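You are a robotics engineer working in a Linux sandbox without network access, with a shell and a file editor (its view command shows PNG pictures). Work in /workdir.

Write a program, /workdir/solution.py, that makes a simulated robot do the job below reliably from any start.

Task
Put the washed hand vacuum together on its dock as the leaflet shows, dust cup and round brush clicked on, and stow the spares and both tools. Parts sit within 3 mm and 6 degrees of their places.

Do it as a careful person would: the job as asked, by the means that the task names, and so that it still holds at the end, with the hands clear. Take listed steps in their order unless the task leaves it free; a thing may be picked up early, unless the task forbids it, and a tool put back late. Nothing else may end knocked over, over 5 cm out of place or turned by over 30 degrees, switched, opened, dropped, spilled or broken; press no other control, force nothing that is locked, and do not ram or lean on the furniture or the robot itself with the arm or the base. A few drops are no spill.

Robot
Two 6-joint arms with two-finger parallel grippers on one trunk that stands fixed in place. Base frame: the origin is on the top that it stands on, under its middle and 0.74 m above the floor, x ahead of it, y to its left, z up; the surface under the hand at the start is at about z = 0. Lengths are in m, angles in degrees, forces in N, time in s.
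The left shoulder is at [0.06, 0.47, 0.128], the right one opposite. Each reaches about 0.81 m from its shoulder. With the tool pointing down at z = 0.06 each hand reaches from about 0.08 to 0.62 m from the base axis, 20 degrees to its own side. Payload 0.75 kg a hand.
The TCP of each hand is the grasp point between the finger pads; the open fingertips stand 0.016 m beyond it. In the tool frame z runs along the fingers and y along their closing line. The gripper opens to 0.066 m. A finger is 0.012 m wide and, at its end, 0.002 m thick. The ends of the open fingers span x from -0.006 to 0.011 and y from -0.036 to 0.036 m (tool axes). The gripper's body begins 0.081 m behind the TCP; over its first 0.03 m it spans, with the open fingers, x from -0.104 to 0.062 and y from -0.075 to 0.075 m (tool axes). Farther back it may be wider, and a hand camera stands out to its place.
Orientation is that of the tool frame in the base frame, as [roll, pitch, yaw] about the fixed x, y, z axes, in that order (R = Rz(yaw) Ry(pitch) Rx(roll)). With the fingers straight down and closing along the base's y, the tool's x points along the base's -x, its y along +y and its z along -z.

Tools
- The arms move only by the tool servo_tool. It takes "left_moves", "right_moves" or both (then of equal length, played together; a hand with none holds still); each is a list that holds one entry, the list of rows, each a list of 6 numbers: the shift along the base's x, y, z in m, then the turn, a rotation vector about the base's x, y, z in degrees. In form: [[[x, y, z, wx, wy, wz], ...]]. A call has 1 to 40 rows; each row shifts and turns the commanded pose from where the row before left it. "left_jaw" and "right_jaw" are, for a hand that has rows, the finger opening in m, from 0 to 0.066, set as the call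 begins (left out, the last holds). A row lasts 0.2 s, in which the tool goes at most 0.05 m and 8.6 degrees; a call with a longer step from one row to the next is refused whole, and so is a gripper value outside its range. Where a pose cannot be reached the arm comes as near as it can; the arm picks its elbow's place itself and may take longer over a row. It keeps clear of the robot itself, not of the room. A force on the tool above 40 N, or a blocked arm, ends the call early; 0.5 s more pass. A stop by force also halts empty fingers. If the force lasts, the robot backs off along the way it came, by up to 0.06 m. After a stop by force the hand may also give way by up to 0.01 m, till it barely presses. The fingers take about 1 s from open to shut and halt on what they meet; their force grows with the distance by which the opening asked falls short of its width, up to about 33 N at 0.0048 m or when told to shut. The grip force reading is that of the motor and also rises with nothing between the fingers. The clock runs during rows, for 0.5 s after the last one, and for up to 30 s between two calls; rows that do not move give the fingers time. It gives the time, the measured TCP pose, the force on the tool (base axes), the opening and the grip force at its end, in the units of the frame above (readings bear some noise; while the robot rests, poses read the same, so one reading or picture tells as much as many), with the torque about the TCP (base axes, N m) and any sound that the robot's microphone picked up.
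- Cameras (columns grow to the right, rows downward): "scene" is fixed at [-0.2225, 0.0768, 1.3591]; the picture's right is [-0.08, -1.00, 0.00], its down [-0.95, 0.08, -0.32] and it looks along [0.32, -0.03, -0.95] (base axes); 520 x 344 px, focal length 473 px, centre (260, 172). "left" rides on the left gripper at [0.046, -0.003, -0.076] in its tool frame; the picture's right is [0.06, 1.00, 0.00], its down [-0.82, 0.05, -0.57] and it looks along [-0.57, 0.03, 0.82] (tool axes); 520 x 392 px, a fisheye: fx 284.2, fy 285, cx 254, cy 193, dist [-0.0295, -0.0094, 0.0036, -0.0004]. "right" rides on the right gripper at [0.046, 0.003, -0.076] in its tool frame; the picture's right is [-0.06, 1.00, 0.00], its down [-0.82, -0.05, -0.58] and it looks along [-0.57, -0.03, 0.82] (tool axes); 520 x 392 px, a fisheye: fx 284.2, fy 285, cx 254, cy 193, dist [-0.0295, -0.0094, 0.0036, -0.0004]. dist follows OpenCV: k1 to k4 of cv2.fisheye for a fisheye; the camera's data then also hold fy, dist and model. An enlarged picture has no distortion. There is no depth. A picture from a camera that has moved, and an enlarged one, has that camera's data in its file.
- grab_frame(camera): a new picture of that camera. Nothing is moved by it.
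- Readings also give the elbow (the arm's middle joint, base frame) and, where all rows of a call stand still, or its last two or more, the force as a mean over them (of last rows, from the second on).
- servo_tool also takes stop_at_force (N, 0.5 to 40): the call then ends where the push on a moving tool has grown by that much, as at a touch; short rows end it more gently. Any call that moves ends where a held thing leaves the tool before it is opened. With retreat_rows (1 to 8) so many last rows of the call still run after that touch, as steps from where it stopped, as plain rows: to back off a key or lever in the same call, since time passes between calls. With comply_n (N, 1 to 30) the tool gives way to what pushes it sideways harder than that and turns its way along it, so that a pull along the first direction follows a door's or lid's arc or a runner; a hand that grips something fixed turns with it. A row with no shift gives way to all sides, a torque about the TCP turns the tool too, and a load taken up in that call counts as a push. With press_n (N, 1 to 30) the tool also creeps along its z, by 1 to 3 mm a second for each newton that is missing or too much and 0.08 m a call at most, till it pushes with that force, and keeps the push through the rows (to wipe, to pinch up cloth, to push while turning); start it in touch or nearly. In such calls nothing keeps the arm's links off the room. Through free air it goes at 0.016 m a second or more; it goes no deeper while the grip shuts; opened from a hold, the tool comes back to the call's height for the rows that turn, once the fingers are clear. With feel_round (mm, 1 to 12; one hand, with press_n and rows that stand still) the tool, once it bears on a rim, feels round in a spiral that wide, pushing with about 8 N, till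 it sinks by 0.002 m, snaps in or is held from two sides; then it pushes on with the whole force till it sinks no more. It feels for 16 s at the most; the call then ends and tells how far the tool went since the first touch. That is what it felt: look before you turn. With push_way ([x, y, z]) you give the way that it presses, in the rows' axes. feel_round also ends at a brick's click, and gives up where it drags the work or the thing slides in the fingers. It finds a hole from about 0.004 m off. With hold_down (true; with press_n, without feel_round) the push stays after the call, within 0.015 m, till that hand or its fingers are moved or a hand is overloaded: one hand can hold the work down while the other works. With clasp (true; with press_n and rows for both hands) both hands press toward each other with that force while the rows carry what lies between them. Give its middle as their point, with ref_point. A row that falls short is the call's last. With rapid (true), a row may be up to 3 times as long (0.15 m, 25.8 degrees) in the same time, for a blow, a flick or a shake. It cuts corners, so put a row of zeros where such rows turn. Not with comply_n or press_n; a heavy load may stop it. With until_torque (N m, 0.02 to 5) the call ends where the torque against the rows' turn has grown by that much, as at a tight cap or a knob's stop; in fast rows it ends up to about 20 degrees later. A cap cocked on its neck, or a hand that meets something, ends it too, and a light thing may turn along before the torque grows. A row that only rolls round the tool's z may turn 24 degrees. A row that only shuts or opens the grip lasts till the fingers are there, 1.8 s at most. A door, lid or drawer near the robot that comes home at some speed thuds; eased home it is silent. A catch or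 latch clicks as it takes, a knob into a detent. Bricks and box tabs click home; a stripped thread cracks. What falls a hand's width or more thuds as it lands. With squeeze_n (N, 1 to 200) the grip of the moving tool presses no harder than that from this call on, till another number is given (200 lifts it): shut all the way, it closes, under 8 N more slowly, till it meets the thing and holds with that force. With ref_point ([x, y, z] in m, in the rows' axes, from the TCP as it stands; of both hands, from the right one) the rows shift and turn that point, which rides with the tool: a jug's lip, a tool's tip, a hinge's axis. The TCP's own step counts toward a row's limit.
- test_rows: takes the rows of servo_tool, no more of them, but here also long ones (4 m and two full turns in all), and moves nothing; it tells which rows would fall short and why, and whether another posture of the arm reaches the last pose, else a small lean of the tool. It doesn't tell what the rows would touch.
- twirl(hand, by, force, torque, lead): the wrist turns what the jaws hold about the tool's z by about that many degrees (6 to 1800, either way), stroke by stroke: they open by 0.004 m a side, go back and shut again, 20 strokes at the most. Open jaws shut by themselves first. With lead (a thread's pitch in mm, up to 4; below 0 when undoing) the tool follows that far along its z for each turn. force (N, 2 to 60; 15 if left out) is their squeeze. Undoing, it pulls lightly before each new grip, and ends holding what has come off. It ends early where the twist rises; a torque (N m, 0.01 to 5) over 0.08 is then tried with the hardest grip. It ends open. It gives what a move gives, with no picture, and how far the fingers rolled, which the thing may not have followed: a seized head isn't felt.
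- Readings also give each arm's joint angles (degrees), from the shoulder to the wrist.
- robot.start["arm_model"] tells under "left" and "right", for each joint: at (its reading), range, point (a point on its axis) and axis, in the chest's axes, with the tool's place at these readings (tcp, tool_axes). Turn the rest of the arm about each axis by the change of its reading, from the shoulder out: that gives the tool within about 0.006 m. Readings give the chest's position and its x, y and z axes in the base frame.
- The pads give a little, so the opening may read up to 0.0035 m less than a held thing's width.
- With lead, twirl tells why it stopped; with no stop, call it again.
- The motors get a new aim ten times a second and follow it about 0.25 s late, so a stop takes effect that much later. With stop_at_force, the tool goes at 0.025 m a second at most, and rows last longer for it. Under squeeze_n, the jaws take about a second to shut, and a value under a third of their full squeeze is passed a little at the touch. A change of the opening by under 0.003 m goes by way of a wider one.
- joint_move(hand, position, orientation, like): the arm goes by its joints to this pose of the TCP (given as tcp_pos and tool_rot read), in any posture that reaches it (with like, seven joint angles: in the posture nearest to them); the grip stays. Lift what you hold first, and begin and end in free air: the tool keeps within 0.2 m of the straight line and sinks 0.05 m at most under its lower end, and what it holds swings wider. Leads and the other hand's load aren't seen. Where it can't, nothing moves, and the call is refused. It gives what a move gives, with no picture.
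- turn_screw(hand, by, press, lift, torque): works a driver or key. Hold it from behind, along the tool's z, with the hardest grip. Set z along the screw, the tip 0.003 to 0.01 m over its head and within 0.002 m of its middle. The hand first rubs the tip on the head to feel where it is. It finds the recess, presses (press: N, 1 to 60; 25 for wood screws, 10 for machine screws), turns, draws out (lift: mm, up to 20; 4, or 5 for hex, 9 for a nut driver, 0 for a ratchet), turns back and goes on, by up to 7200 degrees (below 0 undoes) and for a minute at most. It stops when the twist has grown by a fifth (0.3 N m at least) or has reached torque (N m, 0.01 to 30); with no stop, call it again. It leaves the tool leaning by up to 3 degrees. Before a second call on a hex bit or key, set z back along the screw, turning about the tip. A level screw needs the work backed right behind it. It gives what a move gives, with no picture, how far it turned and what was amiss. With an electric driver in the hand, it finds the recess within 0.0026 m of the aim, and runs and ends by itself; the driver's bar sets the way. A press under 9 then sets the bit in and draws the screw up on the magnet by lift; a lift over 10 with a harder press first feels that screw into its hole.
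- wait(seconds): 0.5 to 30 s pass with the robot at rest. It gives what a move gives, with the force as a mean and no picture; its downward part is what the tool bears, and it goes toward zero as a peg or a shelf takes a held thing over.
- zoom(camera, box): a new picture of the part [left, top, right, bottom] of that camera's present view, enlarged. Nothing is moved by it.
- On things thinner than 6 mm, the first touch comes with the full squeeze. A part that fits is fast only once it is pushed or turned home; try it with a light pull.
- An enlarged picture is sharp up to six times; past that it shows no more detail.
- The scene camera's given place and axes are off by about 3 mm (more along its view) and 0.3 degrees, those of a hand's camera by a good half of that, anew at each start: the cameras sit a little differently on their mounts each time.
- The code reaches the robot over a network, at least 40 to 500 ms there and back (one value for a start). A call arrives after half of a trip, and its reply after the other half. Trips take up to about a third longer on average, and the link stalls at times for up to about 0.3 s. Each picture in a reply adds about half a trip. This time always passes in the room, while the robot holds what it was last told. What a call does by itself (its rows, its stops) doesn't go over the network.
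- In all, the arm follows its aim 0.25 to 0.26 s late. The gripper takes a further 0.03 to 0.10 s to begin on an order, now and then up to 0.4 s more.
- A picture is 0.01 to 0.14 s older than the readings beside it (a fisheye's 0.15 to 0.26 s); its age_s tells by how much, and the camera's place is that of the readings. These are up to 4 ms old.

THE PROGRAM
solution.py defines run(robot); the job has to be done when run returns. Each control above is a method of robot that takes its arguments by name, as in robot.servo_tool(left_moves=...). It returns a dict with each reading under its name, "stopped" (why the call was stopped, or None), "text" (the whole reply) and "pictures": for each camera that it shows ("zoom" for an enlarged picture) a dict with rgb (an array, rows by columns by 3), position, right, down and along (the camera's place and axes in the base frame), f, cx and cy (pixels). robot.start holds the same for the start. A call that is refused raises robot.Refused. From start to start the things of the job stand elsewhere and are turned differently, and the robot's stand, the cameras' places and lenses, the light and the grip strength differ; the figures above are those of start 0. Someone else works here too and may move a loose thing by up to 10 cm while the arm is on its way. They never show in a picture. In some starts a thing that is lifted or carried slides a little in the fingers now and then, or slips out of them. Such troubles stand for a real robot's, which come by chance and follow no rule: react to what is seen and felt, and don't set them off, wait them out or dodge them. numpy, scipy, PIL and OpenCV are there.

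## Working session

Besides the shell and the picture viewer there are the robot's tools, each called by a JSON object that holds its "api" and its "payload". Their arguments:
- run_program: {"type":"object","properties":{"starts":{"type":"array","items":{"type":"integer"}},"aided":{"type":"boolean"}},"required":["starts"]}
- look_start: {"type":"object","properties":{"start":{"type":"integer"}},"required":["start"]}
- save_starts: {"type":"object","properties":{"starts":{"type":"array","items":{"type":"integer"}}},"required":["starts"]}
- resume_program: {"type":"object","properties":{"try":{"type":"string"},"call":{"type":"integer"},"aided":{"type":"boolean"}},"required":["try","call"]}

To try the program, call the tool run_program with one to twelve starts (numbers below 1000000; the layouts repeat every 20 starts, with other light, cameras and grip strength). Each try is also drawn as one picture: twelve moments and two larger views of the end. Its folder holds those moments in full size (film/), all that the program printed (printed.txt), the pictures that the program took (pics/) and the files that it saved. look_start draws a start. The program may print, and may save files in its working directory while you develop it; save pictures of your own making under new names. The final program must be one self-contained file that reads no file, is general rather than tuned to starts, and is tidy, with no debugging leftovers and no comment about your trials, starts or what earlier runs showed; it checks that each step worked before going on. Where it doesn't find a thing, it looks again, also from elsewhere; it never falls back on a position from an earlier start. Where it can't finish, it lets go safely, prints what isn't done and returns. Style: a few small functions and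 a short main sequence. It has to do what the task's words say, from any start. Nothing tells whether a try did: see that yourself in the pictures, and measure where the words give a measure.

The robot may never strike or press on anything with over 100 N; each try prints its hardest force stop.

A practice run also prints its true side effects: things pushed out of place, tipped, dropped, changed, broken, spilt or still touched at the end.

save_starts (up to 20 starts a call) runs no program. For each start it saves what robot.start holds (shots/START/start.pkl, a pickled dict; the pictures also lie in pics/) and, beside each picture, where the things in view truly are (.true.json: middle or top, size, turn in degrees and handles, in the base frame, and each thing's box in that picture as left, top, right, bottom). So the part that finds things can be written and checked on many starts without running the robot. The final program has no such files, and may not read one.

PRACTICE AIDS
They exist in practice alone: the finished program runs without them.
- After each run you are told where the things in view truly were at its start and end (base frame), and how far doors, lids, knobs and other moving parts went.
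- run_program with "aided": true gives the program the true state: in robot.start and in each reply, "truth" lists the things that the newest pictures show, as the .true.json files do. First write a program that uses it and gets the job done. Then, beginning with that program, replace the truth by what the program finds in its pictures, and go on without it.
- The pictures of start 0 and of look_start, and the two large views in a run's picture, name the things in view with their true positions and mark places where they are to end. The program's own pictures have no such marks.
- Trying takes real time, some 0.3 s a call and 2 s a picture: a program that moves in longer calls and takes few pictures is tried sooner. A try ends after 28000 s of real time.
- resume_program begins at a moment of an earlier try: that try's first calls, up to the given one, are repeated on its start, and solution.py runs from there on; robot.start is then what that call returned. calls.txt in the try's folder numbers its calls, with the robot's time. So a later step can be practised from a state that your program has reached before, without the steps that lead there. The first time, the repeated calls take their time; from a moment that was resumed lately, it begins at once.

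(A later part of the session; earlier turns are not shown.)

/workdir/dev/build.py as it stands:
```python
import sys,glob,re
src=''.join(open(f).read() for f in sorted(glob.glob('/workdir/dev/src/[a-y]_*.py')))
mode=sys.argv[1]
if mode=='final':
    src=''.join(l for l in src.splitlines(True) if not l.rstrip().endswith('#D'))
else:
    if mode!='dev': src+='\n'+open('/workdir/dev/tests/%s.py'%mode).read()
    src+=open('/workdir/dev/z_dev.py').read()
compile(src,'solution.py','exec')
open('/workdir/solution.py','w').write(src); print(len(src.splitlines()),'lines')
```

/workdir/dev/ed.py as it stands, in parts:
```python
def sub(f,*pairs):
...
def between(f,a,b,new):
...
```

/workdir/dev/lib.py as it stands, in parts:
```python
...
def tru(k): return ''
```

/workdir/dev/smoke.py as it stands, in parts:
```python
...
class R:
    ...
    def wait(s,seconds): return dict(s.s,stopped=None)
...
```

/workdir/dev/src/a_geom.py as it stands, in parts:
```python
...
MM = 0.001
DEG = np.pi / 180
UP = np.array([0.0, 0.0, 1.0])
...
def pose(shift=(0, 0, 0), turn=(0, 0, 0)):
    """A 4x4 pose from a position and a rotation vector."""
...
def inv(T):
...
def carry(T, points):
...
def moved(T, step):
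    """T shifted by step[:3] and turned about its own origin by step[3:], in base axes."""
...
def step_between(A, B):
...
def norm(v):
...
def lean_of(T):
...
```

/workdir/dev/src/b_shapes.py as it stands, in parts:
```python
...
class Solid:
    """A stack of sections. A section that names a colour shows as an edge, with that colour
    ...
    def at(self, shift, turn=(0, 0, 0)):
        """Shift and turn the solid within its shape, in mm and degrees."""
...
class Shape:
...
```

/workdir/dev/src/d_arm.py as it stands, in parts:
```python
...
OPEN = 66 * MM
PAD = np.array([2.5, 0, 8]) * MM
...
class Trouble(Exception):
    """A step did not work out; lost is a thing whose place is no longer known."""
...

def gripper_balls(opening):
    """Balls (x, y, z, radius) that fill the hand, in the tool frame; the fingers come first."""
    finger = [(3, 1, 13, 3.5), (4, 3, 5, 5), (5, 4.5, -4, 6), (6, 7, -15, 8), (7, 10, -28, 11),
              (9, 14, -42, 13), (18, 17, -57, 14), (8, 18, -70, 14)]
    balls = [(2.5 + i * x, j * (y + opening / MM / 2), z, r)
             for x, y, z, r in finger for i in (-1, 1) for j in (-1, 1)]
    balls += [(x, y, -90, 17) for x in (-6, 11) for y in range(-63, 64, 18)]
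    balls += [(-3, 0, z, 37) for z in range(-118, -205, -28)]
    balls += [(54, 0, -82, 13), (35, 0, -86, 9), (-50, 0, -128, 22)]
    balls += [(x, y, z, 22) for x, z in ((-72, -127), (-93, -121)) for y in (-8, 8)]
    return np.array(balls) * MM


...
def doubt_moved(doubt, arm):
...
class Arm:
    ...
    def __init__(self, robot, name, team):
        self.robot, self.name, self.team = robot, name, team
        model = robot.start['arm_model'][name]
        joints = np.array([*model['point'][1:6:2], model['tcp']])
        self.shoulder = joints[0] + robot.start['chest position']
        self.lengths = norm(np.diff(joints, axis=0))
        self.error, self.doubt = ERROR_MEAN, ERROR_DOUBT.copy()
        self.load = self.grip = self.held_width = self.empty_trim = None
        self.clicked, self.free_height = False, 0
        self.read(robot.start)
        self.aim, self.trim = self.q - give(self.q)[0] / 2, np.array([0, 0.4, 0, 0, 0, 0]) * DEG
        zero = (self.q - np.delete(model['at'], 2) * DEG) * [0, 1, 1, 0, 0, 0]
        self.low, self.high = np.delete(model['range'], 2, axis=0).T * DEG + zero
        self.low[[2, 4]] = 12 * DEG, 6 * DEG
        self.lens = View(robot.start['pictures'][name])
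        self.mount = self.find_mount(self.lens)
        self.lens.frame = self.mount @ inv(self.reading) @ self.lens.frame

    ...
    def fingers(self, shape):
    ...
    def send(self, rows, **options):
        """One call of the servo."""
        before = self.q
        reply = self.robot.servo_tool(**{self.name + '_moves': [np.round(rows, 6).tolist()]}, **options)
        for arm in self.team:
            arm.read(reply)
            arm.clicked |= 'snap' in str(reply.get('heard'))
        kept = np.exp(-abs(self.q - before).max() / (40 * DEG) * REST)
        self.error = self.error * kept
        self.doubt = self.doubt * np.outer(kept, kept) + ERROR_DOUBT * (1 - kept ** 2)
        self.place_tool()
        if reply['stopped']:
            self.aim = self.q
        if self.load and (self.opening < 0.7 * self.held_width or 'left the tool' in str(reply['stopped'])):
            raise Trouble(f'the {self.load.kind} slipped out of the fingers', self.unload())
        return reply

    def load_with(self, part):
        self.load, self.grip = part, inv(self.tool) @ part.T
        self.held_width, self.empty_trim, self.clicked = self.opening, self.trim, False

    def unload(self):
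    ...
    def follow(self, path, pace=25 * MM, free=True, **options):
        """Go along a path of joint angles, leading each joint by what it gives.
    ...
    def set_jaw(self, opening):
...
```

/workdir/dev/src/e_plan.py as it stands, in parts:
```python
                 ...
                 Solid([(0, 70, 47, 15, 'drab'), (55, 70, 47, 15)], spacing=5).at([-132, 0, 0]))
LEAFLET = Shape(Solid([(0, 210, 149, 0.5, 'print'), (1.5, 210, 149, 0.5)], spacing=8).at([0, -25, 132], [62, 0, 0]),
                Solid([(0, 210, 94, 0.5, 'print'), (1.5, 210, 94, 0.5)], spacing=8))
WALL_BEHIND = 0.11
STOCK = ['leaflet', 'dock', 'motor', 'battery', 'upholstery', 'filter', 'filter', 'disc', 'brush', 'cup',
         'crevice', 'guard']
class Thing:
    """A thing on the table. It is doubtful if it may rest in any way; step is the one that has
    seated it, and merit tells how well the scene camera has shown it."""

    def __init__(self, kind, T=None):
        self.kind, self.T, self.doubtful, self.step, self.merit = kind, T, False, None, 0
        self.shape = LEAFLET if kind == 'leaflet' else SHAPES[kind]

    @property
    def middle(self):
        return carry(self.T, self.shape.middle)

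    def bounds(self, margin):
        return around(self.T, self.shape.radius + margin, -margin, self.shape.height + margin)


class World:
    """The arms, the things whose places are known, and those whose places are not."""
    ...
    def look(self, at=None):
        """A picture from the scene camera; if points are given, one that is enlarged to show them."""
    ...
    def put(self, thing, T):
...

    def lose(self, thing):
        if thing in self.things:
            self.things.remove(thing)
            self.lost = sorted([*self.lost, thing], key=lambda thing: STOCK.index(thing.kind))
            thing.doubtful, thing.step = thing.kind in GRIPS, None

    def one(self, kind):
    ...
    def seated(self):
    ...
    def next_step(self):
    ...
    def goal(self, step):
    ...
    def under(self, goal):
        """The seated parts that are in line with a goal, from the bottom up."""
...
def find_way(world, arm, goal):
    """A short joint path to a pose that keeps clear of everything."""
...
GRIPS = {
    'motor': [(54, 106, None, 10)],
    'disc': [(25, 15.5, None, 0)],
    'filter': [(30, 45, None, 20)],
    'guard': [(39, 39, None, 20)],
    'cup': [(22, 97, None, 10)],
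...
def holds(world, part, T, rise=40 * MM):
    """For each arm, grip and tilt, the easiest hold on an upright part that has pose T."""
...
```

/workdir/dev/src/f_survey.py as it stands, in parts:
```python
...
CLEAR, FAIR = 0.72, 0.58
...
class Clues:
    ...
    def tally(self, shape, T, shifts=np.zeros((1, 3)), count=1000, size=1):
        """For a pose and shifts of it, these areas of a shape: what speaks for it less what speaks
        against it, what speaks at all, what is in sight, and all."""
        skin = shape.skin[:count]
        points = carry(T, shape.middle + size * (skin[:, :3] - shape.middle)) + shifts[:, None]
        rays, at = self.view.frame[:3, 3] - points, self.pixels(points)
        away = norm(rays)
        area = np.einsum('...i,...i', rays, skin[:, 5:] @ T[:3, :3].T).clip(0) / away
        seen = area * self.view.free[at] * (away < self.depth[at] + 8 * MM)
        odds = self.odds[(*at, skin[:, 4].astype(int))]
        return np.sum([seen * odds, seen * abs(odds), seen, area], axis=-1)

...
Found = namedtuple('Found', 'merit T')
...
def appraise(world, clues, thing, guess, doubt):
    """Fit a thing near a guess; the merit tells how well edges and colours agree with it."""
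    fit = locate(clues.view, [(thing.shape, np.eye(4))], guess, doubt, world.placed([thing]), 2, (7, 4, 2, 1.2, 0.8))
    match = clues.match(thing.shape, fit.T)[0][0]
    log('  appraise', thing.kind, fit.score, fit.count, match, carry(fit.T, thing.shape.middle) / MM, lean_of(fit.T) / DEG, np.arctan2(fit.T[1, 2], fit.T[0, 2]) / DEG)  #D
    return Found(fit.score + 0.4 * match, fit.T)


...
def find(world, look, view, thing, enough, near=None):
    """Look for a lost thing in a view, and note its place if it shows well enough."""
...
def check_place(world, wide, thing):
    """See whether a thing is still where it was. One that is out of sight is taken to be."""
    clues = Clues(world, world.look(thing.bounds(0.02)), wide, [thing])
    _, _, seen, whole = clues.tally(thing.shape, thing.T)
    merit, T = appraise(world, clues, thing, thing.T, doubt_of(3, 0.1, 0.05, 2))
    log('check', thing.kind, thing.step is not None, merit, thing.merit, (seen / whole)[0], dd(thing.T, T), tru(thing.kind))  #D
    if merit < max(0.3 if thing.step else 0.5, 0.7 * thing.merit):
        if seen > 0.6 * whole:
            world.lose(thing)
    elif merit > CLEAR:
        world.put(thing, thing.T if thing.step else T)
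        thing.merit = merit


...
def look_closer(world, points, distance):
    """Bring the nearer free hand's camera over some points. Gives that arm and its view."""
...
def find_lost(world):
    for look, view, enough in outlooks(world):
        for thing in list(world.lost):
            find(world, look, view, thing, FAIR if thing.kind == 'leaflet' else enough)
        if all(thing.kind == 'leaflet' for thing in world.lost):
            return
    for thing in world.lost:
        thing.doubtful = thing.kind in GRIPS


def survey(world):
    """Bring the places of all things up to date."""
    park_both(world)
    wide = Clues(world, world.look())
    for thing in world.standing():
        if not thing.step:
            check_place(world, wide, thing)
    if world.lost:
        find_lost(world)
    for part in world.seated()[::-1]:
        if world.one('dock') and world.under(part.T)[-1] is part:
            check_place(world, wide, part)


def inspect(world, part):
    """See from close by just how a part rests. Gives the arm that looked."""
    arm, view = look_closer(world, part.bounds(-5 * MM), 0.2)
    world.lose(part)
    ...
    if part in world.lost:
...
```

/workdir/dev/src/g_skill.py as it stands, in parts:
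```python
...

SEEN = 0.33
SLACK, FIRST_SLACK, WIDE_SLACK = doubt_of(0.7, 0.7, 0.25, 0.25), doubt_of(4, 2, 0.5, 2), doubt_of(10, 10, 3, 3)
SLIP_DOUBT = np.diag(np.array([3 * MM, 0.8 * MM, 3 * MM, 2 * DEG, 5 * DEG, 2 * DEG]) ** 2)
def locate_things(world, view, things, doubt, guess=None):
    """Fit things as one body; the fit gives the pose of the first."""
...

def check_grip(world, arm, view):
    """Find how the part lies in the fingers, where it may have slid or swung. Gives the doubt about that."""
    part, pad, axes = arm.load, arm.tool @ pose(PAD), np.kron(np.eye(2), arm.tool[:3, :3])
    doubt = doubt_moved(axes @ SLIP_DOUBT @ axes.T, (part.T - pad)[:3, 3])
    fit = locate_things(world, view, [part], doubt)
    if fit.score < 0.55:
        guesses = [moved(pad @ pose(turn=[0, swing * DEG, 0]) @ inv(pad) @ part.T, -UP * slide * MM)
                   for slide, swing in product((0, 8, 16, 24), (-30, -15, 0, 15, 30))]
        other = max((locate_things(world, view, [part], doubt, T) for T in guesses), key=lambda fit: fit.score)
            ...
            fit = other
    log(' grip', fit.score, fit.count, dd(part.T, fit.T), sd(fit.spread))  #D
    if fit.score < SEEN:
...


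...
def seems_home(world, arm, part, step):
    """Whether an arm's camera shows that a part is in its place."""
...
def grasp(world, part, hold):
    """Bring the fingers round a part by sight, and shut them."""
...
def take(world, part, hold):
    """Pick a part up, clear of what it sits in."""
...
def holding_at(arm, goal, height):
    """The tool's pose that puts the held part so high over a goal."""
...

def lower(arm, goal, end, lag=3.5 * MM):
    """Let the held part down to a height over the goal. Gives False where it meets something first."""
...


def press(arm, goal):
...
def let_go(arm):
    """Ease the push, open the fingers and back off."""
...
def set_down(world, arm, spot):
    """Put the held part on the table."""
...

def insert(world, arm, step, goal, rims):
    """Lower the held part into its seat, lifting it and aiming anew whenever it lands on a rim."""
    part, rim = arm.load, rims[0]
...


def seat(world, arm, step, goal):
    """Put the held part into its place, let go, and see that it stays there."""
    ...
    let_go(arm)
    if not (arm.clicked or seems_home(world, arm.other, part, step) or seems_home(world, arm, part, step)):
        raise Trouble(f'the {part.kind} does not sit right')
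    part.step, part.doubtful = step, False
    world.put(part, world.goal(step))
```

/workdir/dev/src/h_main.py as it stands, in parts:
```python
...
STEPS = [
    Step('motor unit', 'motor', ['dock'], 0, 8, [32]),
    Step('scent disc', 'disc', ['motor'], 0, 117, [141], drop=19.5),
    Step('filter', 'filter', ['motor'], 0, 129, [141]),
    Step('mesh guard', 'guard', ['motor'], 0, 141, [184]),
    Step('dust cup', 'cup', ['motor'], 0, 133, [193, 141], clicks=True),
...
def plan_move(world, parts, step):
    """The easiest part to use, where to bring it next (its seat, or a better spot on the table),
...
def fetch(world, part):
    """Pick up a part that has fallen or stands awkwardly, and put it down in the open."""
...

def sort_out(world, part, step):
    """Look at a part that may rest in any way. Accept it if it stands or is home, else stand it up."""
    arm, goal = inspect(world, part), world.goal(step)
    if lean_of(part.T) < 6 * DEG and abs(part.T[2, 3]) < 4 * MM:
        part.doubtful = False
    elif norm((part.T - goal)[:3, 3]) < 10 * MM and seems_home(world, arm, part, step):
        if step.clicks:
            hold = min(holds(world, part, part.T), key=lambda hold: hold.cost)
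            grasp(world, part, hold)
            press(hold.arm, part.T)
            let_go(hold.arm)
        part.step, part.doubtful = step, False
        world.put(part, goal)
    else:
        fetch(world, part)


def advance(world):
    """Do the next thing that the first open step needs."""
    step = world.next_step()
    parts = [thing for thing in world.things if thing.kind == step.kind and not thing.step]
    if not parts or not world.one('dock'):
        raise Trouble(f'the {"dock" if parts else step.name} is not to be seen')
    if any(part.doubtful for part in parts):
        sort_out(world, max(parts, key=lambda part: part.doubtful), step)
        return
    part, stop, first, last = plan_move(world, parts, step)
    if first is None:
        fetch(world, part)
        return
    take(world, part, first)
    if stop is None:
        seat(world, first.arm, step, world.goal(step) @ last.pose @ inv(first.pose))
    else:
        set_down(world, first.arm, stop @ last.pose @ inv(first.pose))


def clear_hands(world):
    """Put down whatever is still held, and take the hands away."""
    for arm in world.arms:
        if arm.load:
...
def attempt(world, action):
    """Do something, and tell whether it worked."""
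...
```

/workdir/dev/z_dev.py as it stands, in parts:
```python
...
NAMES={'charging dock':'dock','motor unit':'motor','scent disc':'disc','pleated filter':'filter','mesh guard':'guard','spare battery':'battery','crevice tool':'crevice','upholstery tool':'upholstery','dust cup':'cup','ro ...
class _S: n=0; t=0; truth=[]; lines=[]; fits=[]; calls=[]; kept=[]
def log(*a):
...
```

```bash
cd /workdir/dev; ./lg 18:21 205 330 "=====|over|lined|down|in\?|END|TROUBLE|lifted" | head -90
```

```text
216 lifted 37.80 [0.13 -0.4 0.2 -0.1 0. -0.4] guard xyz [305, -254, 68] yaw 91.0 tilt 0 foot 42
228 over [-0.5 0.4 53.54 0.5 -0.1 -0.06] guard xyz [330, 51, 221] yaw 79.0 tilt 0 foot 195
233 lined [-0.43 1.13 47.1 0.0 -0.1 0.2]
234 down 43.14 [0.22 1.0 45.7 0.1 -0.0 -0.1] [6.3 12.1 4.1]
235 down 41.75 [0.75 0.6 44.1 0.1 -0.0 -0.2] [5.6 12.2 3.6]
236 down 40.14 [0.94 0.3 43.4 0.1 -0.1 0.1] [5.4 10.3 2.9]
237 down 39.14 [-1.01 0.8 43.2 0.0 -0.0 0.2] [4.7 10.2 3.8]
239 in? [-0.93 1.14 43.2 -0.1 -0.2 0.3] [4.7 10.2 3.8] guard xyz [329, 52, 211] yaw 80.0 tilt 0 foot 184
242 over [-0.08 -0.13 51.9 0.0 0.0 0.0] guard xyz [330, 50, 219] yaw 79.0 tilt 0 foot 193
247 lined [-1.66 -0.37 45.2 -0.3 0.1 -0.1]
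248 down 41.27 [0.4 1.09 44.2 0.2 0. -0.2] [5.1 11. 3.3]
249 down 40.21 [0.16 0.5 41.0 0.0 0.0 -0.3] [6.1 12. 3.7]
250 down 37.08 [0.64 0.8 38.9 0.1 0.0 -0.3] [5.8 12.1 5.5]
251 down 34.98 [0.48 -0.0 34.7 0.0 0.1 -0.2] [6.5 13.2 3.6]
252 down 30.98 [-0.27 0.5 32.2 0.2 -0.1 0.1] [3.4 5.7 -1.1]
253 down 28.20 [-0.4 0.95 27.4 0.3 -0.1 0.1] [2.1 4.3 3.6]
254 down 24.20 [-0.2 0.65 24.0 -0.0 0.1 -0.1] [-1.5 -1.3 1.4]
255 down 20.20 [1.42 0.0 20.2 -0. -0.2 -0.2] [6. 11.7 4.2]
256 down 16.29 [-0.49 0.9 17.9 0.1 0.0 0.2] [5.5 12. 4.]
257 down 13.97 [0.73 -0.0 14.7 0.0 0.1 0.2] [5.3 11.4 2.2]
258 down 10.77 [0.15 1. 12.8 0.2 0.0 0.1] [5.9 10. 2.2]
259 down 8.86 [-0.26 1.4 12.9 0.4 -0.0 0.1] [5.6 9.5 2.9]
261 in? [-0.34 1.38 13.2 0.3 -0.2 0.0] [5.6 9.5 2.9] guard xyz [330, 52, 180] yaw 80.0 tilt 0 foot 154
265 over [0.22 0.15 53.9 0.2 -0.0 -0.1] guard xyz [331, 51, 221] yaw 80.0 tilt 0 foot 195
271 lined [1.08 0.35 46.2 0.2 -0.2 -0.1]
272 down 42.24 [0.33 -0.5 40.5 -0.1 0.0 -0.0] [5.7 11.1 4.3]
273 down 38.24 [-1.34 -0.6 38.0 -0.2 0.1 0.1] [5.7 11.3 4.4]
274 down 34.24 [-1.05 -0.3 34.4 -0.3 -0.0 0.2] [5.8 12.6 2.8]
275 down 30.47 [-0.7 -0.37 32.1 -0.2 0.1 0.0] [6.2 11.7 2.1]
276 down 28.18 [-0.23 -0.1 30.7 -0.1 0.0 -0.0] [5.8 10.4 3.8]
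277 down 26.78 [0.08 -0.2 30.0 -0.1 0.0 -0.1] [4.7 8.3 2.5]
278 down 25.78 [0.13 -0.2 27.0 -0.1 0.0 -0.1] [5.8 12.1 3.6]
279 down 23.07 [0.02 -0.5 24.9 -0.2 0.1 -0.1] [5.9 9.8 2.7]
280 down 20.95 [0.18 -0.3 24.1 -0.1 0.0 -0.1] [4.6 8.6 2.5]
281 down 19.95 [-0.01 -0.5 21.5 -0.1 -0.0 0.1] [5.9 11.2 3.]
282 down 17.57 [-0.26 0.6 19.7 0.0 -0.0 0.0] [5.2 11.2 3.]
283 down 15.78 [0.01 0.2 18.3 0.1 0.0 0.0] [3.7 11.2 2.2]
284 down 14.38 [0.22 0.4 14.2 0.2 0.0 0.0] [5.7 10. 3.]
285 down 10.38 [-0.82 0.3 10.9 0.0 -0. -0.0] [3.6 5.9 2.8]
286 down 6.95 [-0.39 -0.8 7.5 -0.1 -0. -0.0] [1.5 2.4 3.2]
287 down 3.52 [-0.31 -0.7 2.6 -0.1 0. -0.1] [1.4 2.1 3.7]
288 down -0.48 [0.08 -0.2 -0.4 -0.0 -0.0 -0.1] [-0.7 0.4 5.3]
289 down -4.40 [1.73 1.9 -0.3 0.6 -0.3 -0.2] [2.6 5.9 13.3]
291 in? [0.77 -0.38 0.0 -0.0 -0.0 -0.3] [2.6 5.9 13.3] guard xyz [332, 51, 167] yaw 83.0 tilt 0 foot 141
296 END [1.76 0.17 -0.5 -0.2 0.0 60.0] True guard xyz [332, 52, 167] yaw 83.0 tilt 0 foot 141
309 ===== cup 1.15 left 0.02 30.00
324 TROUBLE the cup slipped out of the fingers
325 TROUBLE the arm was stopped on its way
```

```bash
cd /workdir/dev; cp -r src /tmp/src_ctx5; python3 - <<'E'
from ed import *
between('src/e_plan.py',"LEAFLET = Shape(","WALL_BEHIND",
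"""LEAFLET = Shape(Solid([(0, 210, 149, 0.5, 'print'), (1.5, 210, 149, 0.5)], spacing=8).at([0, -25, 132], [62, 0, 0]),
                Solid([(0, 210, 94, 0.5, 'print'), (1.5, 210, 94, 0.5)], spacing=8))
LEAFLET.edges = LEAFLET.solids[0].edges
""")
sub('src/e_plan.py',
'''    seated it, and merit tells how well the scene camera has shown it."""
''','''    seated it, merit tells how well the scene camera has shown it, and not_at where it is not."""
''',
"self.kind, self.T, self.doubtful, self.step, self.merit = kind, T, False, None, 0",
"self.kind, self.T, self.doubtful, self.step, self.merit, self.not_at = kind, T, False, None, 0, []",
'''    def lose(self, thing):''','''    def accept(self, part, step):
        part.step, part.doubtful = step, False
        self.put(part, self.goal(step))

    def lose(self, thing):''')
sub('src/f_survey.py',
"        odds = self.odds[(*at, skin[:, 4].astype(int))]\n",
"        odds = self.odds[(*at, skin[:, 4].astype(int))] * (np.isinf(self.depth[at]) | (not shape.clear))\n",
"    return Found(fit.score + 0.4 * match, fit.T)\n",
"""    ruled_out = any(norm(carry(fit.T, thing.shape.middle) - place) < 0.025 for place in thing.not_at)
    return Found(0 if ruled_out else fit.score + 0.4 * (max(match, 0) if thing.step else match), fit.T)
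""",
"    if merit < max(0.3 if thing.step else 0.5, 0.7 * thing.merit):",
"    if merit < (0.27 if thing.step else max(0.5, 0.7 * thing.merit)):",
"""    elif merit > CLEAR:
        world.put(thing, thing.T if thing.step else T)
""","""    elif merit > CLEAR and not thing.step:
        world.put(thing, T)
""",
"        thing.doubtful = thing.kind in GRIPS\n","        thing.doubtful, thing.not_at = thing.kind in GRIPS, []\n",
"        if not thing.step:\n","        if not (thing.step or thing.doubtful or thing.kind == 'leaflet'):\n",
"""    for part in world.seated()[::-1]:
        if world.one('dock') and world.under(part.T)[-1] is part:
""","""    for part in world.seated():
        if world.one('dock') and world.under(part.T)[-1] is part:
""")
between('src/f_survey.py',"def inspect(",None,'''def inspect(world, arm, view, part):
    """See from close by just how a part rests."""
    world.lose(part)
    find(world, arm.look, view, part, FAIR, part.middle)
    part.not_at = [*part.not_at, part.middle] if part in world.lost else []
    if part in world.lost:
        raise Trouble(f'the {part.kind} is not where it seemed to be')
''')
sub('src/d_arm.py',
"""            raise Trouble(f'the {self.load.kind} slipped out of the fingers', self.unload())
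""","""            part = self.unload()
            self.set_jaw(self.held_width)
            raise Slip(f'the {part.kind} slipped out of the fingers', part)
""",
'''def gripper_balls(opening):''','''class Slip(Trouble):
    """The held part has left the fingers."""


def gripper_balls(opening):''',
"self.load = self.grip = self.held_width","self.load = self.grip = self.first_grip = self.held_width",
"""        self.load, self.grip = part, inv(self.tool) @ part.T
        self.held_width, self.empty_trim, self.clicked = self.opening, self.trim, False
""","""        self.grip = self.first_grip = inv(self.tool) @ part.T
        self.load, self.held_width, self.empty_trim, self.clicked = part, self.opening, self.trim, False
""")
between('src/g_skill.py','def check_grip(',"    log(' grip'",'''def check_grip(world, arm, view):
    """Find how the part lies in the fingers, where it may have slid. Gives the doubt about that."""
    part, pad, axes = arm.load, arm.tool @ pose(PAD), np.kron(np.eye(2), arm.tool[:3, :3])
    doubt = doubt_moved(axes @ SLIP_DOUBT @ axes.T, (part.T - pad)[:3, 3])
    fit = max((locate_things(world, view, [part], doubt, moved(arm.tool @ arm.first_grip, -UP * slide))
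               for slide in (0, 0.01, 0.02)),
              key=lambda fit: fit.score - norm(step_between(part.T, fit.T) * [3, 3, 3, 0.2, 0.2, 0.2]))
''')
sub('src/g_skill.py',"lag=3.5 * MM","lag=4.5 * MM",
"""    insert(world, arm, step, goal, rims)
    part.T""","""    with suppress(Slip):
        insert(world, arm, step, goal, rims)
    part.T""",
"""    if not (arm.clicked or seems_home(world, arm.other, part, step) or seems_home(world, arm, part, step)):
        raise Trouble(f'the {part.kind} does not sit right')
    part.step, part.doubtful = step, False
    world.put(part, world.goal(step))
""","""    if not (arm.clicked if step.clicks else any(seems_home(world, eye, part, step) for eye in (arm.other, arm))):
        raise Trouble(f'the {part.kind} is not home yet')
    world.accept(part, step)
""")
between('src/h_main.py','def sort_out(','def clear_hands','''def sort_out(world, part, step):
    """Look at a part that may rest in any way. Accept it if it is home or stands, else stand it up."""
    arm, view = look_closer(world, part.bounds(-5 * MM), 0.2)
    if norm((part.T - world.goal(step))[:3, 3]) < 20 * MM and seems_home(world, arm, part, step):
        if step.clicks:
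            hold = min(holds(world, part, part.T), key=lambda hold: hold.cost)
            grasp(world, part, hold)
            press(hold.arm, part.T)
            let_go(hold.arm)
        world.accept(part, step)
        return
    inspect(world, arm, view, part)
    if lean_of(part.T) < 6 * DEG and abs(part.T[2, 3]) < 4 * MM:
        part.doubtful = False
    else:
        fetch(world, part)


def advance(world):
    """Do the next thing that the first open step needs."""
    step = world.next_step()
    parts = [thing for thing in world.things if thing.kind == step.kind and not thing.step]
    if not parts or not world.one('dock'):
        raise Trouble(f'the {"dock" if parts else step.name} is not to be seen')
    for part in parts:
        if part.doubtful:
            sort_out(world, part, step)
        if part.doubtful or part.step:
            return
    part, stop, first, last = plan_move(world, parts, step)
    if first is None:
        fetch(world, part)
        return
    take(world, part, first)
    if stop is None:
        seat(world, first.arm, step, world.goal(step) @ last.pose @ inv(first.pose))
    else:
        set_down(world, first.arm, stop @ last.pose @ inv(first.pose))


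''')
sub('z_dev.py',"            _S.n+=1\n","            _S.n+=1\n            if _time.time()-_S.t0>_S.cap: raise RuntimeError('time cap')\n","class _S: n=0;","class _S: t0=_time.time(); cap=3000; n=0;")
E
./lg 18:21 309 345 | head -50; grep -E "down|SOUND" /workdir/runs/018_start10/log.txt | grep -B5 SOUND | cut -c1-120
```

```text
309 appraise guard 0.70 118 0.59 [328.2 49.0 167.1] 0.1 143.81
309 check guard True 0.93 0 1.00 [2.1 1.2 -0. 0. 0. -0.0] guard xyz [332, 52, 167] yaw 83.0 tilt 0 foot 141
309 ===== cup 1.15 left 0.02 30.00
312 sight left cup 0.37 279 [-0.43 -2.5 0.5 -0.2 -0.0 -0.1]
314 at [-5.88 5.32 35.6 -0.3 -0.6 0.3] cup xyz [488, 221, 53] yaw 102.0 tilt 0 foot 0
315 sight left cup 0.37 274 [0.08 0. 0.1 0.3 0.0 0.]
317 at [-1.97 3.53 10.9 -0.0 -0.1 0.0] cup xyz [488, 221, 53] yaw 102.0 tilt 0 foot 0
318 sight left cup 0.39 352 [0.12 -0.2 0.3 -0.1 -0.0 0.3]
321 at [0.55 -0.62 0.5 -0.1 0.0 -0.1] cup xyz [488, 221, 53] yaw 102.0 tilt 0 foot 0
322 sight left cup 0.40 355 [0.11 -0.2 -0.0 0.0 -0.0 0.1]
322 at [0.46 -0.3 0.65 -0.2 0.0 -0.2] cup xyz [488, 221, 53] yaw 102.0 tilt 0 foot 0
323 closed 21.10 [0.88 0.1 1.3 0.0 -0.1 -0.2] [0.8 -0.1 -0.6]
324 TROUBLE the cup slipped out of the fingers
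325 STOPPED stopped in row 1 (left hand): the held thing left the tool; the commanded pose is now the measured one
325 TROUBLE the arm was stopped on its way
328 appraise leaflet 0.54 204 0.54 [519.7 -72.7 132.2] 61.7 -173.11
328 check leaflet False 0.76 0.75 0.9 [0.0 -0.1 -0.0 -0.0 0.0 -0.0] 
329 appraise dock 0.86 612 0.92 [326.3 47.6 26.1] 0.1 147.18
329 check dock False 1.23 1.23 0.9 [-0.0 0.0 0.0 0. -0.0 -0.] dock xyz [330, 50, 26] yaw -86.0 tilt 0 foot 0
330 appraise battery 0.85 160 0.92 [335.3 -169.2 30.8] 0.0 147.34
330 check battery False 1.21 1.21 1.0 [0.0 -0.0 -0.0 -0. -0.0 0.0] battery xyz [340, -167, 31] yaw 76.0 tilt 0 foot 0
331 appraise upholstery 0.91 228 0.95 [421.3 -338.2 30.0] 0.0 -177.48
331 check upholstery False 1.29 1.29 1.0 [0. 0.0 0.0 -0. -0.0 -0.0] upholstery xyz [426, -334, 30] yaw -113.0 tilt 0 foot 0
332 appraise filter 0.76 153 0.72 [136.2 242.8 27.5] 0.0 139.58
332 check filter False 1.04 1.05 1.0 [0. -0.0 0. -0.0 -0.0 0.0] filter xyz [139, 244, 28] yaw 131.0 tilt 0 foot 0
333 appraise brush 0.81 166 0.95 [142.1 -208.2 27.8] 0.0 29.32
333 check brush False 1.19 1.20 1.0 [0.0 -0.0 -0.0 -0. -0. 0.2] brush xyz [147, -207, 28] yaw 42.0 tilt 0 foot 0
334 appraise crevice 0.84 195 0.92 [104.1 21.4 57.5] 0.0 -112.83
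334 check crevice False 1.21 1.22 1.0 [-0.0 0.0 0. 0.0 -0. -0.0] crevice xyz [108, 22, 58] yaw 103.0 tilt 0 foot 0
336 appraise cup 0.12 329 0.69 [506.3 125.2 27.5] 90.4 158.47
336 appraise cup 0.22 285 0.75 [524.8 125.1 27.2] 94.0 3.74
336 appraise cup 0.12 223 0.80 [498.9 111.9 52.5] 0.0 -10.12
336 appraise cup 0.15 283 0.80 [527. 114.4 27.9] 92.8 -15.42
336 appraise cup 0.13 311 0.61 [509.0 119.5 27.8] 91.5 146.05
336 appraise cup 0.19 294 0.62 [528.5 130.2 28.8] 90.8 10.64
336 appraise cup 0.25 308 0.71 [498.0 121.4 26.8] 90.0 -173.39
336 appraise cup 0.14 262 0.71 [527.3 102.5 27.9] 90.3 -27.23
336 appraise cup 0.16 326 0.57 [477.2 129.5 26.8] 90.6 174.93
336 appraise cup 0.15 178 0.63 [518.3 125.6 27.1] 91.2 38.00
336 appraise cup 0.11 287 0.51 [518. 113.9 52.5] 0.0 -91.28
336 appraise cup 0.13 312 0.59 [503.1 127.6 27.8] 90.7 -157.34
336 appraise cup 0.15 175 0.44 [530.2 132.8 29.3] 90.8 50.59
336 appraise cup 0.14 380 0.55 [501.7 138.0 27.4] 90.8 179.78
336 appraise cup 0.14 369 0.32 [492.9 183.1 52.5] 0.0 56.19
336 appraise cup 0.14 303 0.40 [508.6 141.3 53.3] 178.7 53.48
336 appraise cup 0.11 254 0.41 [519.8 117.0 52.6] 178.7 -54.61
336 appraise cup 0.16 329 0.28 [474.9 137.7 52.6] 178.8 123.58
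336 appraise cup 0.13 275 0.23 [505.0 177.3 53.] 179.4 -158.64
336 appraise cup 0.10 260 0.14 [547.6 89.2 52.5] 0.0 -118.85
336 place cup 26 [520. 124. 0.] 0.53
326 t396   down 21.27 [-1.18  0.69 20.35  0.4   0.23  0.1 ] [ 5.7 -9.   3.5]
327 t397   down 17.27 [-1.02  0.23 17.96  0.27  0.26  0.08] [ 5.  -9.4  3.8]
328 t398   down 16.00 [-0.76 -0.22 15.26  0.14  0.08 -0.16] [ 5.1 -9.4  4.2]
335 t407   down 7.11 [-0.52  1.22  4.69  0.24  0.11 -0.19] [ 2.2 -2.1  3.8]
336 t408   down 3.11 [-0.17  0.65  1.78  0.19 -0.01 -0.24] [ 2.1 -2.3  3.9]
337 t409 SOUND heard snap
--
386 t480   down 11.30 [-0.71  0.17 10.37 -0.11  0.13 -0.04] [ 5.3 10.4  3.9]
387 t481   down 7.30 [ 0.14  0.13  5.64 -0.08  0.19 -0.1 ] [ 4.7 11.1  3.4]
388 t482   down 3.30 [ 0.79 -0.08  1.51 -0.22 -0.16  0.05] [ 4.8 11.   2.8]
389 t483   down -0.70 [-0.23  0.62  0.99  0.17 -0.01 -0.  ] [3.9 5.7 0.8]
390 t485   down -3.01 [ 0.07  0.69  0.78  0.41 -0.2   0.01] [4.5 9.4 5.3]
391 t486 SOUND heard snap
```

```bash
cd /workdir/dev; ./lg 18:3 355 366 | cut -c1-150; cat stats.py; OPENBLAS_NUM_THREADS=1 timeout 300 python3 stats.py 18
```

```text
355 closed 26.40 [-0.11 -0.9 0.1 -0.0 -0.0 -0.1] [0.1 0.2 0.6]
357 grip 0.72 118 [0.41 -0.4 0.0 0.0 0.2 -0.0]
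357 lifted 26.40 [-0.51 0.1 0.4 -0.1 0.1 -0.0] filter xyz [349, 348, 68] yaw -63.0 tilt 0 foot 41
359 sight left dock 0.36 281 [0.51 -2.6 0.0 0.4 0.1 0.3]
360 viewpoint (0, 0, 0, 0) 0.04 0.04
362 sight right dock 0.42 634 [-0.98 0.1 0.2 0.1 -0.1 0.6]
363 grip 0.72 124 [-3.07 6.3 0.6 7.4 4.1 0.2]
363 sight left motor 0.17 112 [0.26 -0.3 -0.1 0.0 0.0 -0.0]
364 sight right motor 0.13 263 [0.43 -0.4 -0.0 0.1 0.1 0.0]
364 TROUBLE the motor is not where it was
import sys,glob,re,collections,numpy as np
S=collections.defaultdict(list)
for r in sys.argv[1:]:
  for d in sorted(glob.glob('/workdir/runs/%03d_start*'%int(r))):
    kind=None
    for l in open(d+'/log.txt'):
        w=l.split()
        if len(w)<4: continue
        if w[2]=='=====': kind=w[3]
        elif w[2] in('grip','watch'): S[w[2],kind].append(float(w[3]))
        elif w[2]=='sight': S['sight',w[4]].append(float(w[5]))
for k in sorted(S,key=str): print(k,len(S[k]),np.round(np.percentile(S[k],[0,3,10,25,50,90]),2))
('grip', 'battery') 33 [0.69 0.74 0.77 0.78 0.81 0.87]
('grip', 'brush') 17 [0.7  0.71 0.73 0.76 0.79 0.82]
('grip', 'crevice') 20 [0.54 0.55 0.56 0.58 0.6  0.7 ]
('grip', 'cup') 37 [0.28 0.33 0.39 0.42 0.45 0.51]
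('grip', 'disc') 35 [0.66 0.68 0.7  0.73 0.77 0.84]
('grip', 'filter') 96 [0.58 0.61 0.64 0.67 0.72 0.8 ]
('grip', 'guard') 42 [0.54 0.57 0.62 0.66 0.71 0.77]
('grip', 'motor') 32 [0.59 0.59 0.61 0.61 0.64 0.7 ]
('grip', 'upholstery') 20 [0.81 0.82 0.84 0.86 0.88 0.91]
('sight', 'battery') 44 [0.59 0.6  0.62 0.68 0.76 0.87]
('sight', 'brush') 20 [0.64 0.64 0.64 0.67 0.71 0.8 ]
('sight', 'crevice') 20 [0.66 0.66 0.69 0.72 0.75 0.8 ]
('sight', 'cup') 67 [0.11 0.2  0.36 0.4  0.46 0.57]
('sight', 'disc') 36 [0.76 0.76 0.78 0.8  0.82 0.88]
('sight', 'dock') 441 [0.   0.53 0.6  0.66 0.74 0.9 ]
('sight', 'filter') 103 [0.05 0.17 0.61 0.65 0.68 0.77]
('sight', 'guard') 32 [0.37 0.42 0.46 0.55 0.58 0.71]
('sight', 'motor') 443 [0.   0.   0.45 0.55 0.62 0.77]
('sight', 'upholstery') 20 [0.77 0.77 0.77 0.78 0.84 0.92]
('watch', 'battery') 22 [0.67 0.68 0.68 0.7  0.74 0.82]
('watch', 'brush') 12 [0.77 0.77 0.77 0.79 0.8  0.81]
('watch', 'crevice') 20 [0.64 0.65 0.66 0.7  0.74 0.82]
('watch', 'cup') 28 [0.42 0.43 0.45 0.46 0.49 0.53]
('watch', 'disc') 42 [0.   0.   0.   0.44 0.79 0.88]
('watch', 'filter') 76 [0.14 0.16 0.66 0.71 0.74 0.81]
('watch', 'guard') 42 [0.56 0.59 0.61 0.63 0.68 0.74]
('watch', 'motor') 32 [0.36 0.37 0.48 0.54 0.6  0.7 ]
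('watch', 'upholstery') 20 [0.74 0.75 0.76 0.78 0.8  0.86]
```

```bash
cd /workdir/dev; export OPENBLAS_NUM_THREADS=1; sed -i 's/^SEEN = 0.33/SEEN = 0.29/' src/g_skill.py; cat > tests/drops.py <<'E'
def run(robot):
    world = World(robot); attempt(world, survey)
    rng = np.random.default_rng(int(abs(robot.start['left_tcp_pos'][0]*1e4+robot.start['right_tcp_pos'][1]*1e4))+SEED)
    def drop(world):
        part, stop, first, last = plan_move(world, [t for t in world.things if t.kind == step.kind], step)
        take(world, part, first); arm = first.arm
        goal = (world.goal(step) if stop is None else stop) @ last.pose @ inv(first.pose)
        path = find_way(world, arm, holding_at(arm, goal, (step.rims[0] - step.home + 30) * MM))
        k = max(2, int(len(path) * rng.uniform(0.2, 0.9)))
        arm.follow(path[:k], 35 * MM); arm.unload(); arm.free_height = 0
        log('DROP', part.kind, part.T[:3, 3] / MM)
        world.lose(part)
        arm.follow(path[k-1:k+8], 20 * MM, free=False, **{arm.name + '_jaw': min(OPEN, arm.opening + 8 * MM)})
        robot.wait(seconds=2)
    for i in rng.permutation([0, 1, 2, 3, 4, 5, 6, 8, 9]):
        step = STEPS[i]; world.next_step = lambda: step
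        if not world.one(step.kind): continue
        attempt(world, drop); n0 = _S.n
        for r in range(6):
            if attempt(world, survey) and attempt(world, clear_hands):
                if r == 0: log('FELL', tru(step.kind))
                parts = [t for t in world.things if t.kind == step.kind and t.doubtful]
                if not parts and (r > 0 or not any(t.kind == step.kind for t in world.lost)): break
                if parts:
                    attempt(world, lambda w: sort_out(w, parts[0], step))
                    if not parts[0].doubtful: break
        world.look()
        log('RESULT', step.kind, 'rounds', r + 1, 'calls', _S.n - n0, 'doubtful', [t.kind for t in world.things if t.doubtful], 'lost', [t.kind for t in world.lost], tru(step.kind))
        world.lost = []
SEED = 0
E
python3 build.py dev; (timeout 550 python3 smoke.py 0 | tail -3) & timeout 550 python3 t_find.py before 16:20 16:22 16:23 16:24 16:25 16:26 16:27 16:28 16:49; wait
```

```text
1778 lines
The hand vacuum is together on its dock, and the spares and tools are stowed.
calls 468 sim 399 real 21 cpu 21
16:20 before | lea 1.02 | doc 1.17 | mot 1.09 | bat 0.9 | uph 1.17 | fil 1.08 | fil 1.06 | dis 1.33 | bru 0.9 | cup 0.82 | cre 1.11 | gua 0.79 lost [] t 8 z 15
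16:22 before | lea 1.21 | doc 1.05 | mot 0.92 | bat 0.91 | uph 1.17 | fil 0.98 | fil 0.97 | dis 1.2 | bru 0.8 | cup 0.89 | cre 1.09 | gua 0.95 lost [] t 8 z 14
16:23 before | lea 1.15 | doc 1.15 | mot 1.07 | bat 0.86 | uph 1.15 | fil 1.06 | fil 1.02 | dis 1.19 | bru 0.93 | cup 0.92 | cre 1.13 | gua 0.8 lost [] t 8 z 15
16:24 before | lea 1.16 | doc 1.17 | mot 0.81 | bat 0.83 | uph 1.25 | fil 0.96 | fil 0.99 | dis 1.27 | bru 0.93 | cup 0.89 | cre 1.12 | gua 0.87 lost [] t 8 z 15
16:25 before | lea 1.21 | doc 1.15 | mot 0.99 | bat 1.07 | uph 1.2 | fil 1.0 | fil 1.01 | dis 1.33 | bru 0.98 | cup 0.79 | cre 1.05 | gua 0.86 lost [] t 8 z 14
16:26 before | lea 1.12 | doc 1.13 | mot 1.06 | bat 0.72 | uph 1.27 | fil 1.01 | fil 1.0 | dis 1.17 | bru 0.8 | cup 0.83 | cre 1.01 | gua 0.88 lost [] t 8 z 13
16:27 before | lea 1.18 | doc 1.21 | mot 0.89 | bat 1.02 | uph 1.26 | fil 1.03 | fil 0.93 | dis 1.21 | bru 1.02 | cup 0.91 | cre 1.09 | gua 0.98 lost [] t 8 z 13
16:28 before | lea 1.14 | doc 1.1 | mot 0.89 | bat 0.85 | uph 1.11 | fil 1.0 | fil 1.03 | dis 1.2 | bru 0.92 | cup 0.91 | cre 1.11 | gua 0.92 lost [] t 9 z 14
16:49 before | lea 1.17 | doc 1.16 | mot 0.99 | bat 0.88 | uph 1.19 | fil 1.02 | fil 1.03 | dis 1.25 | bru 1.04 | cup 0.85 | cre 1.13 | gua 0.98 lost [] t 8 z 12
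```

```bash
cd /workdir/dev; python3 build.py drops
```

```text
1809 lines
```

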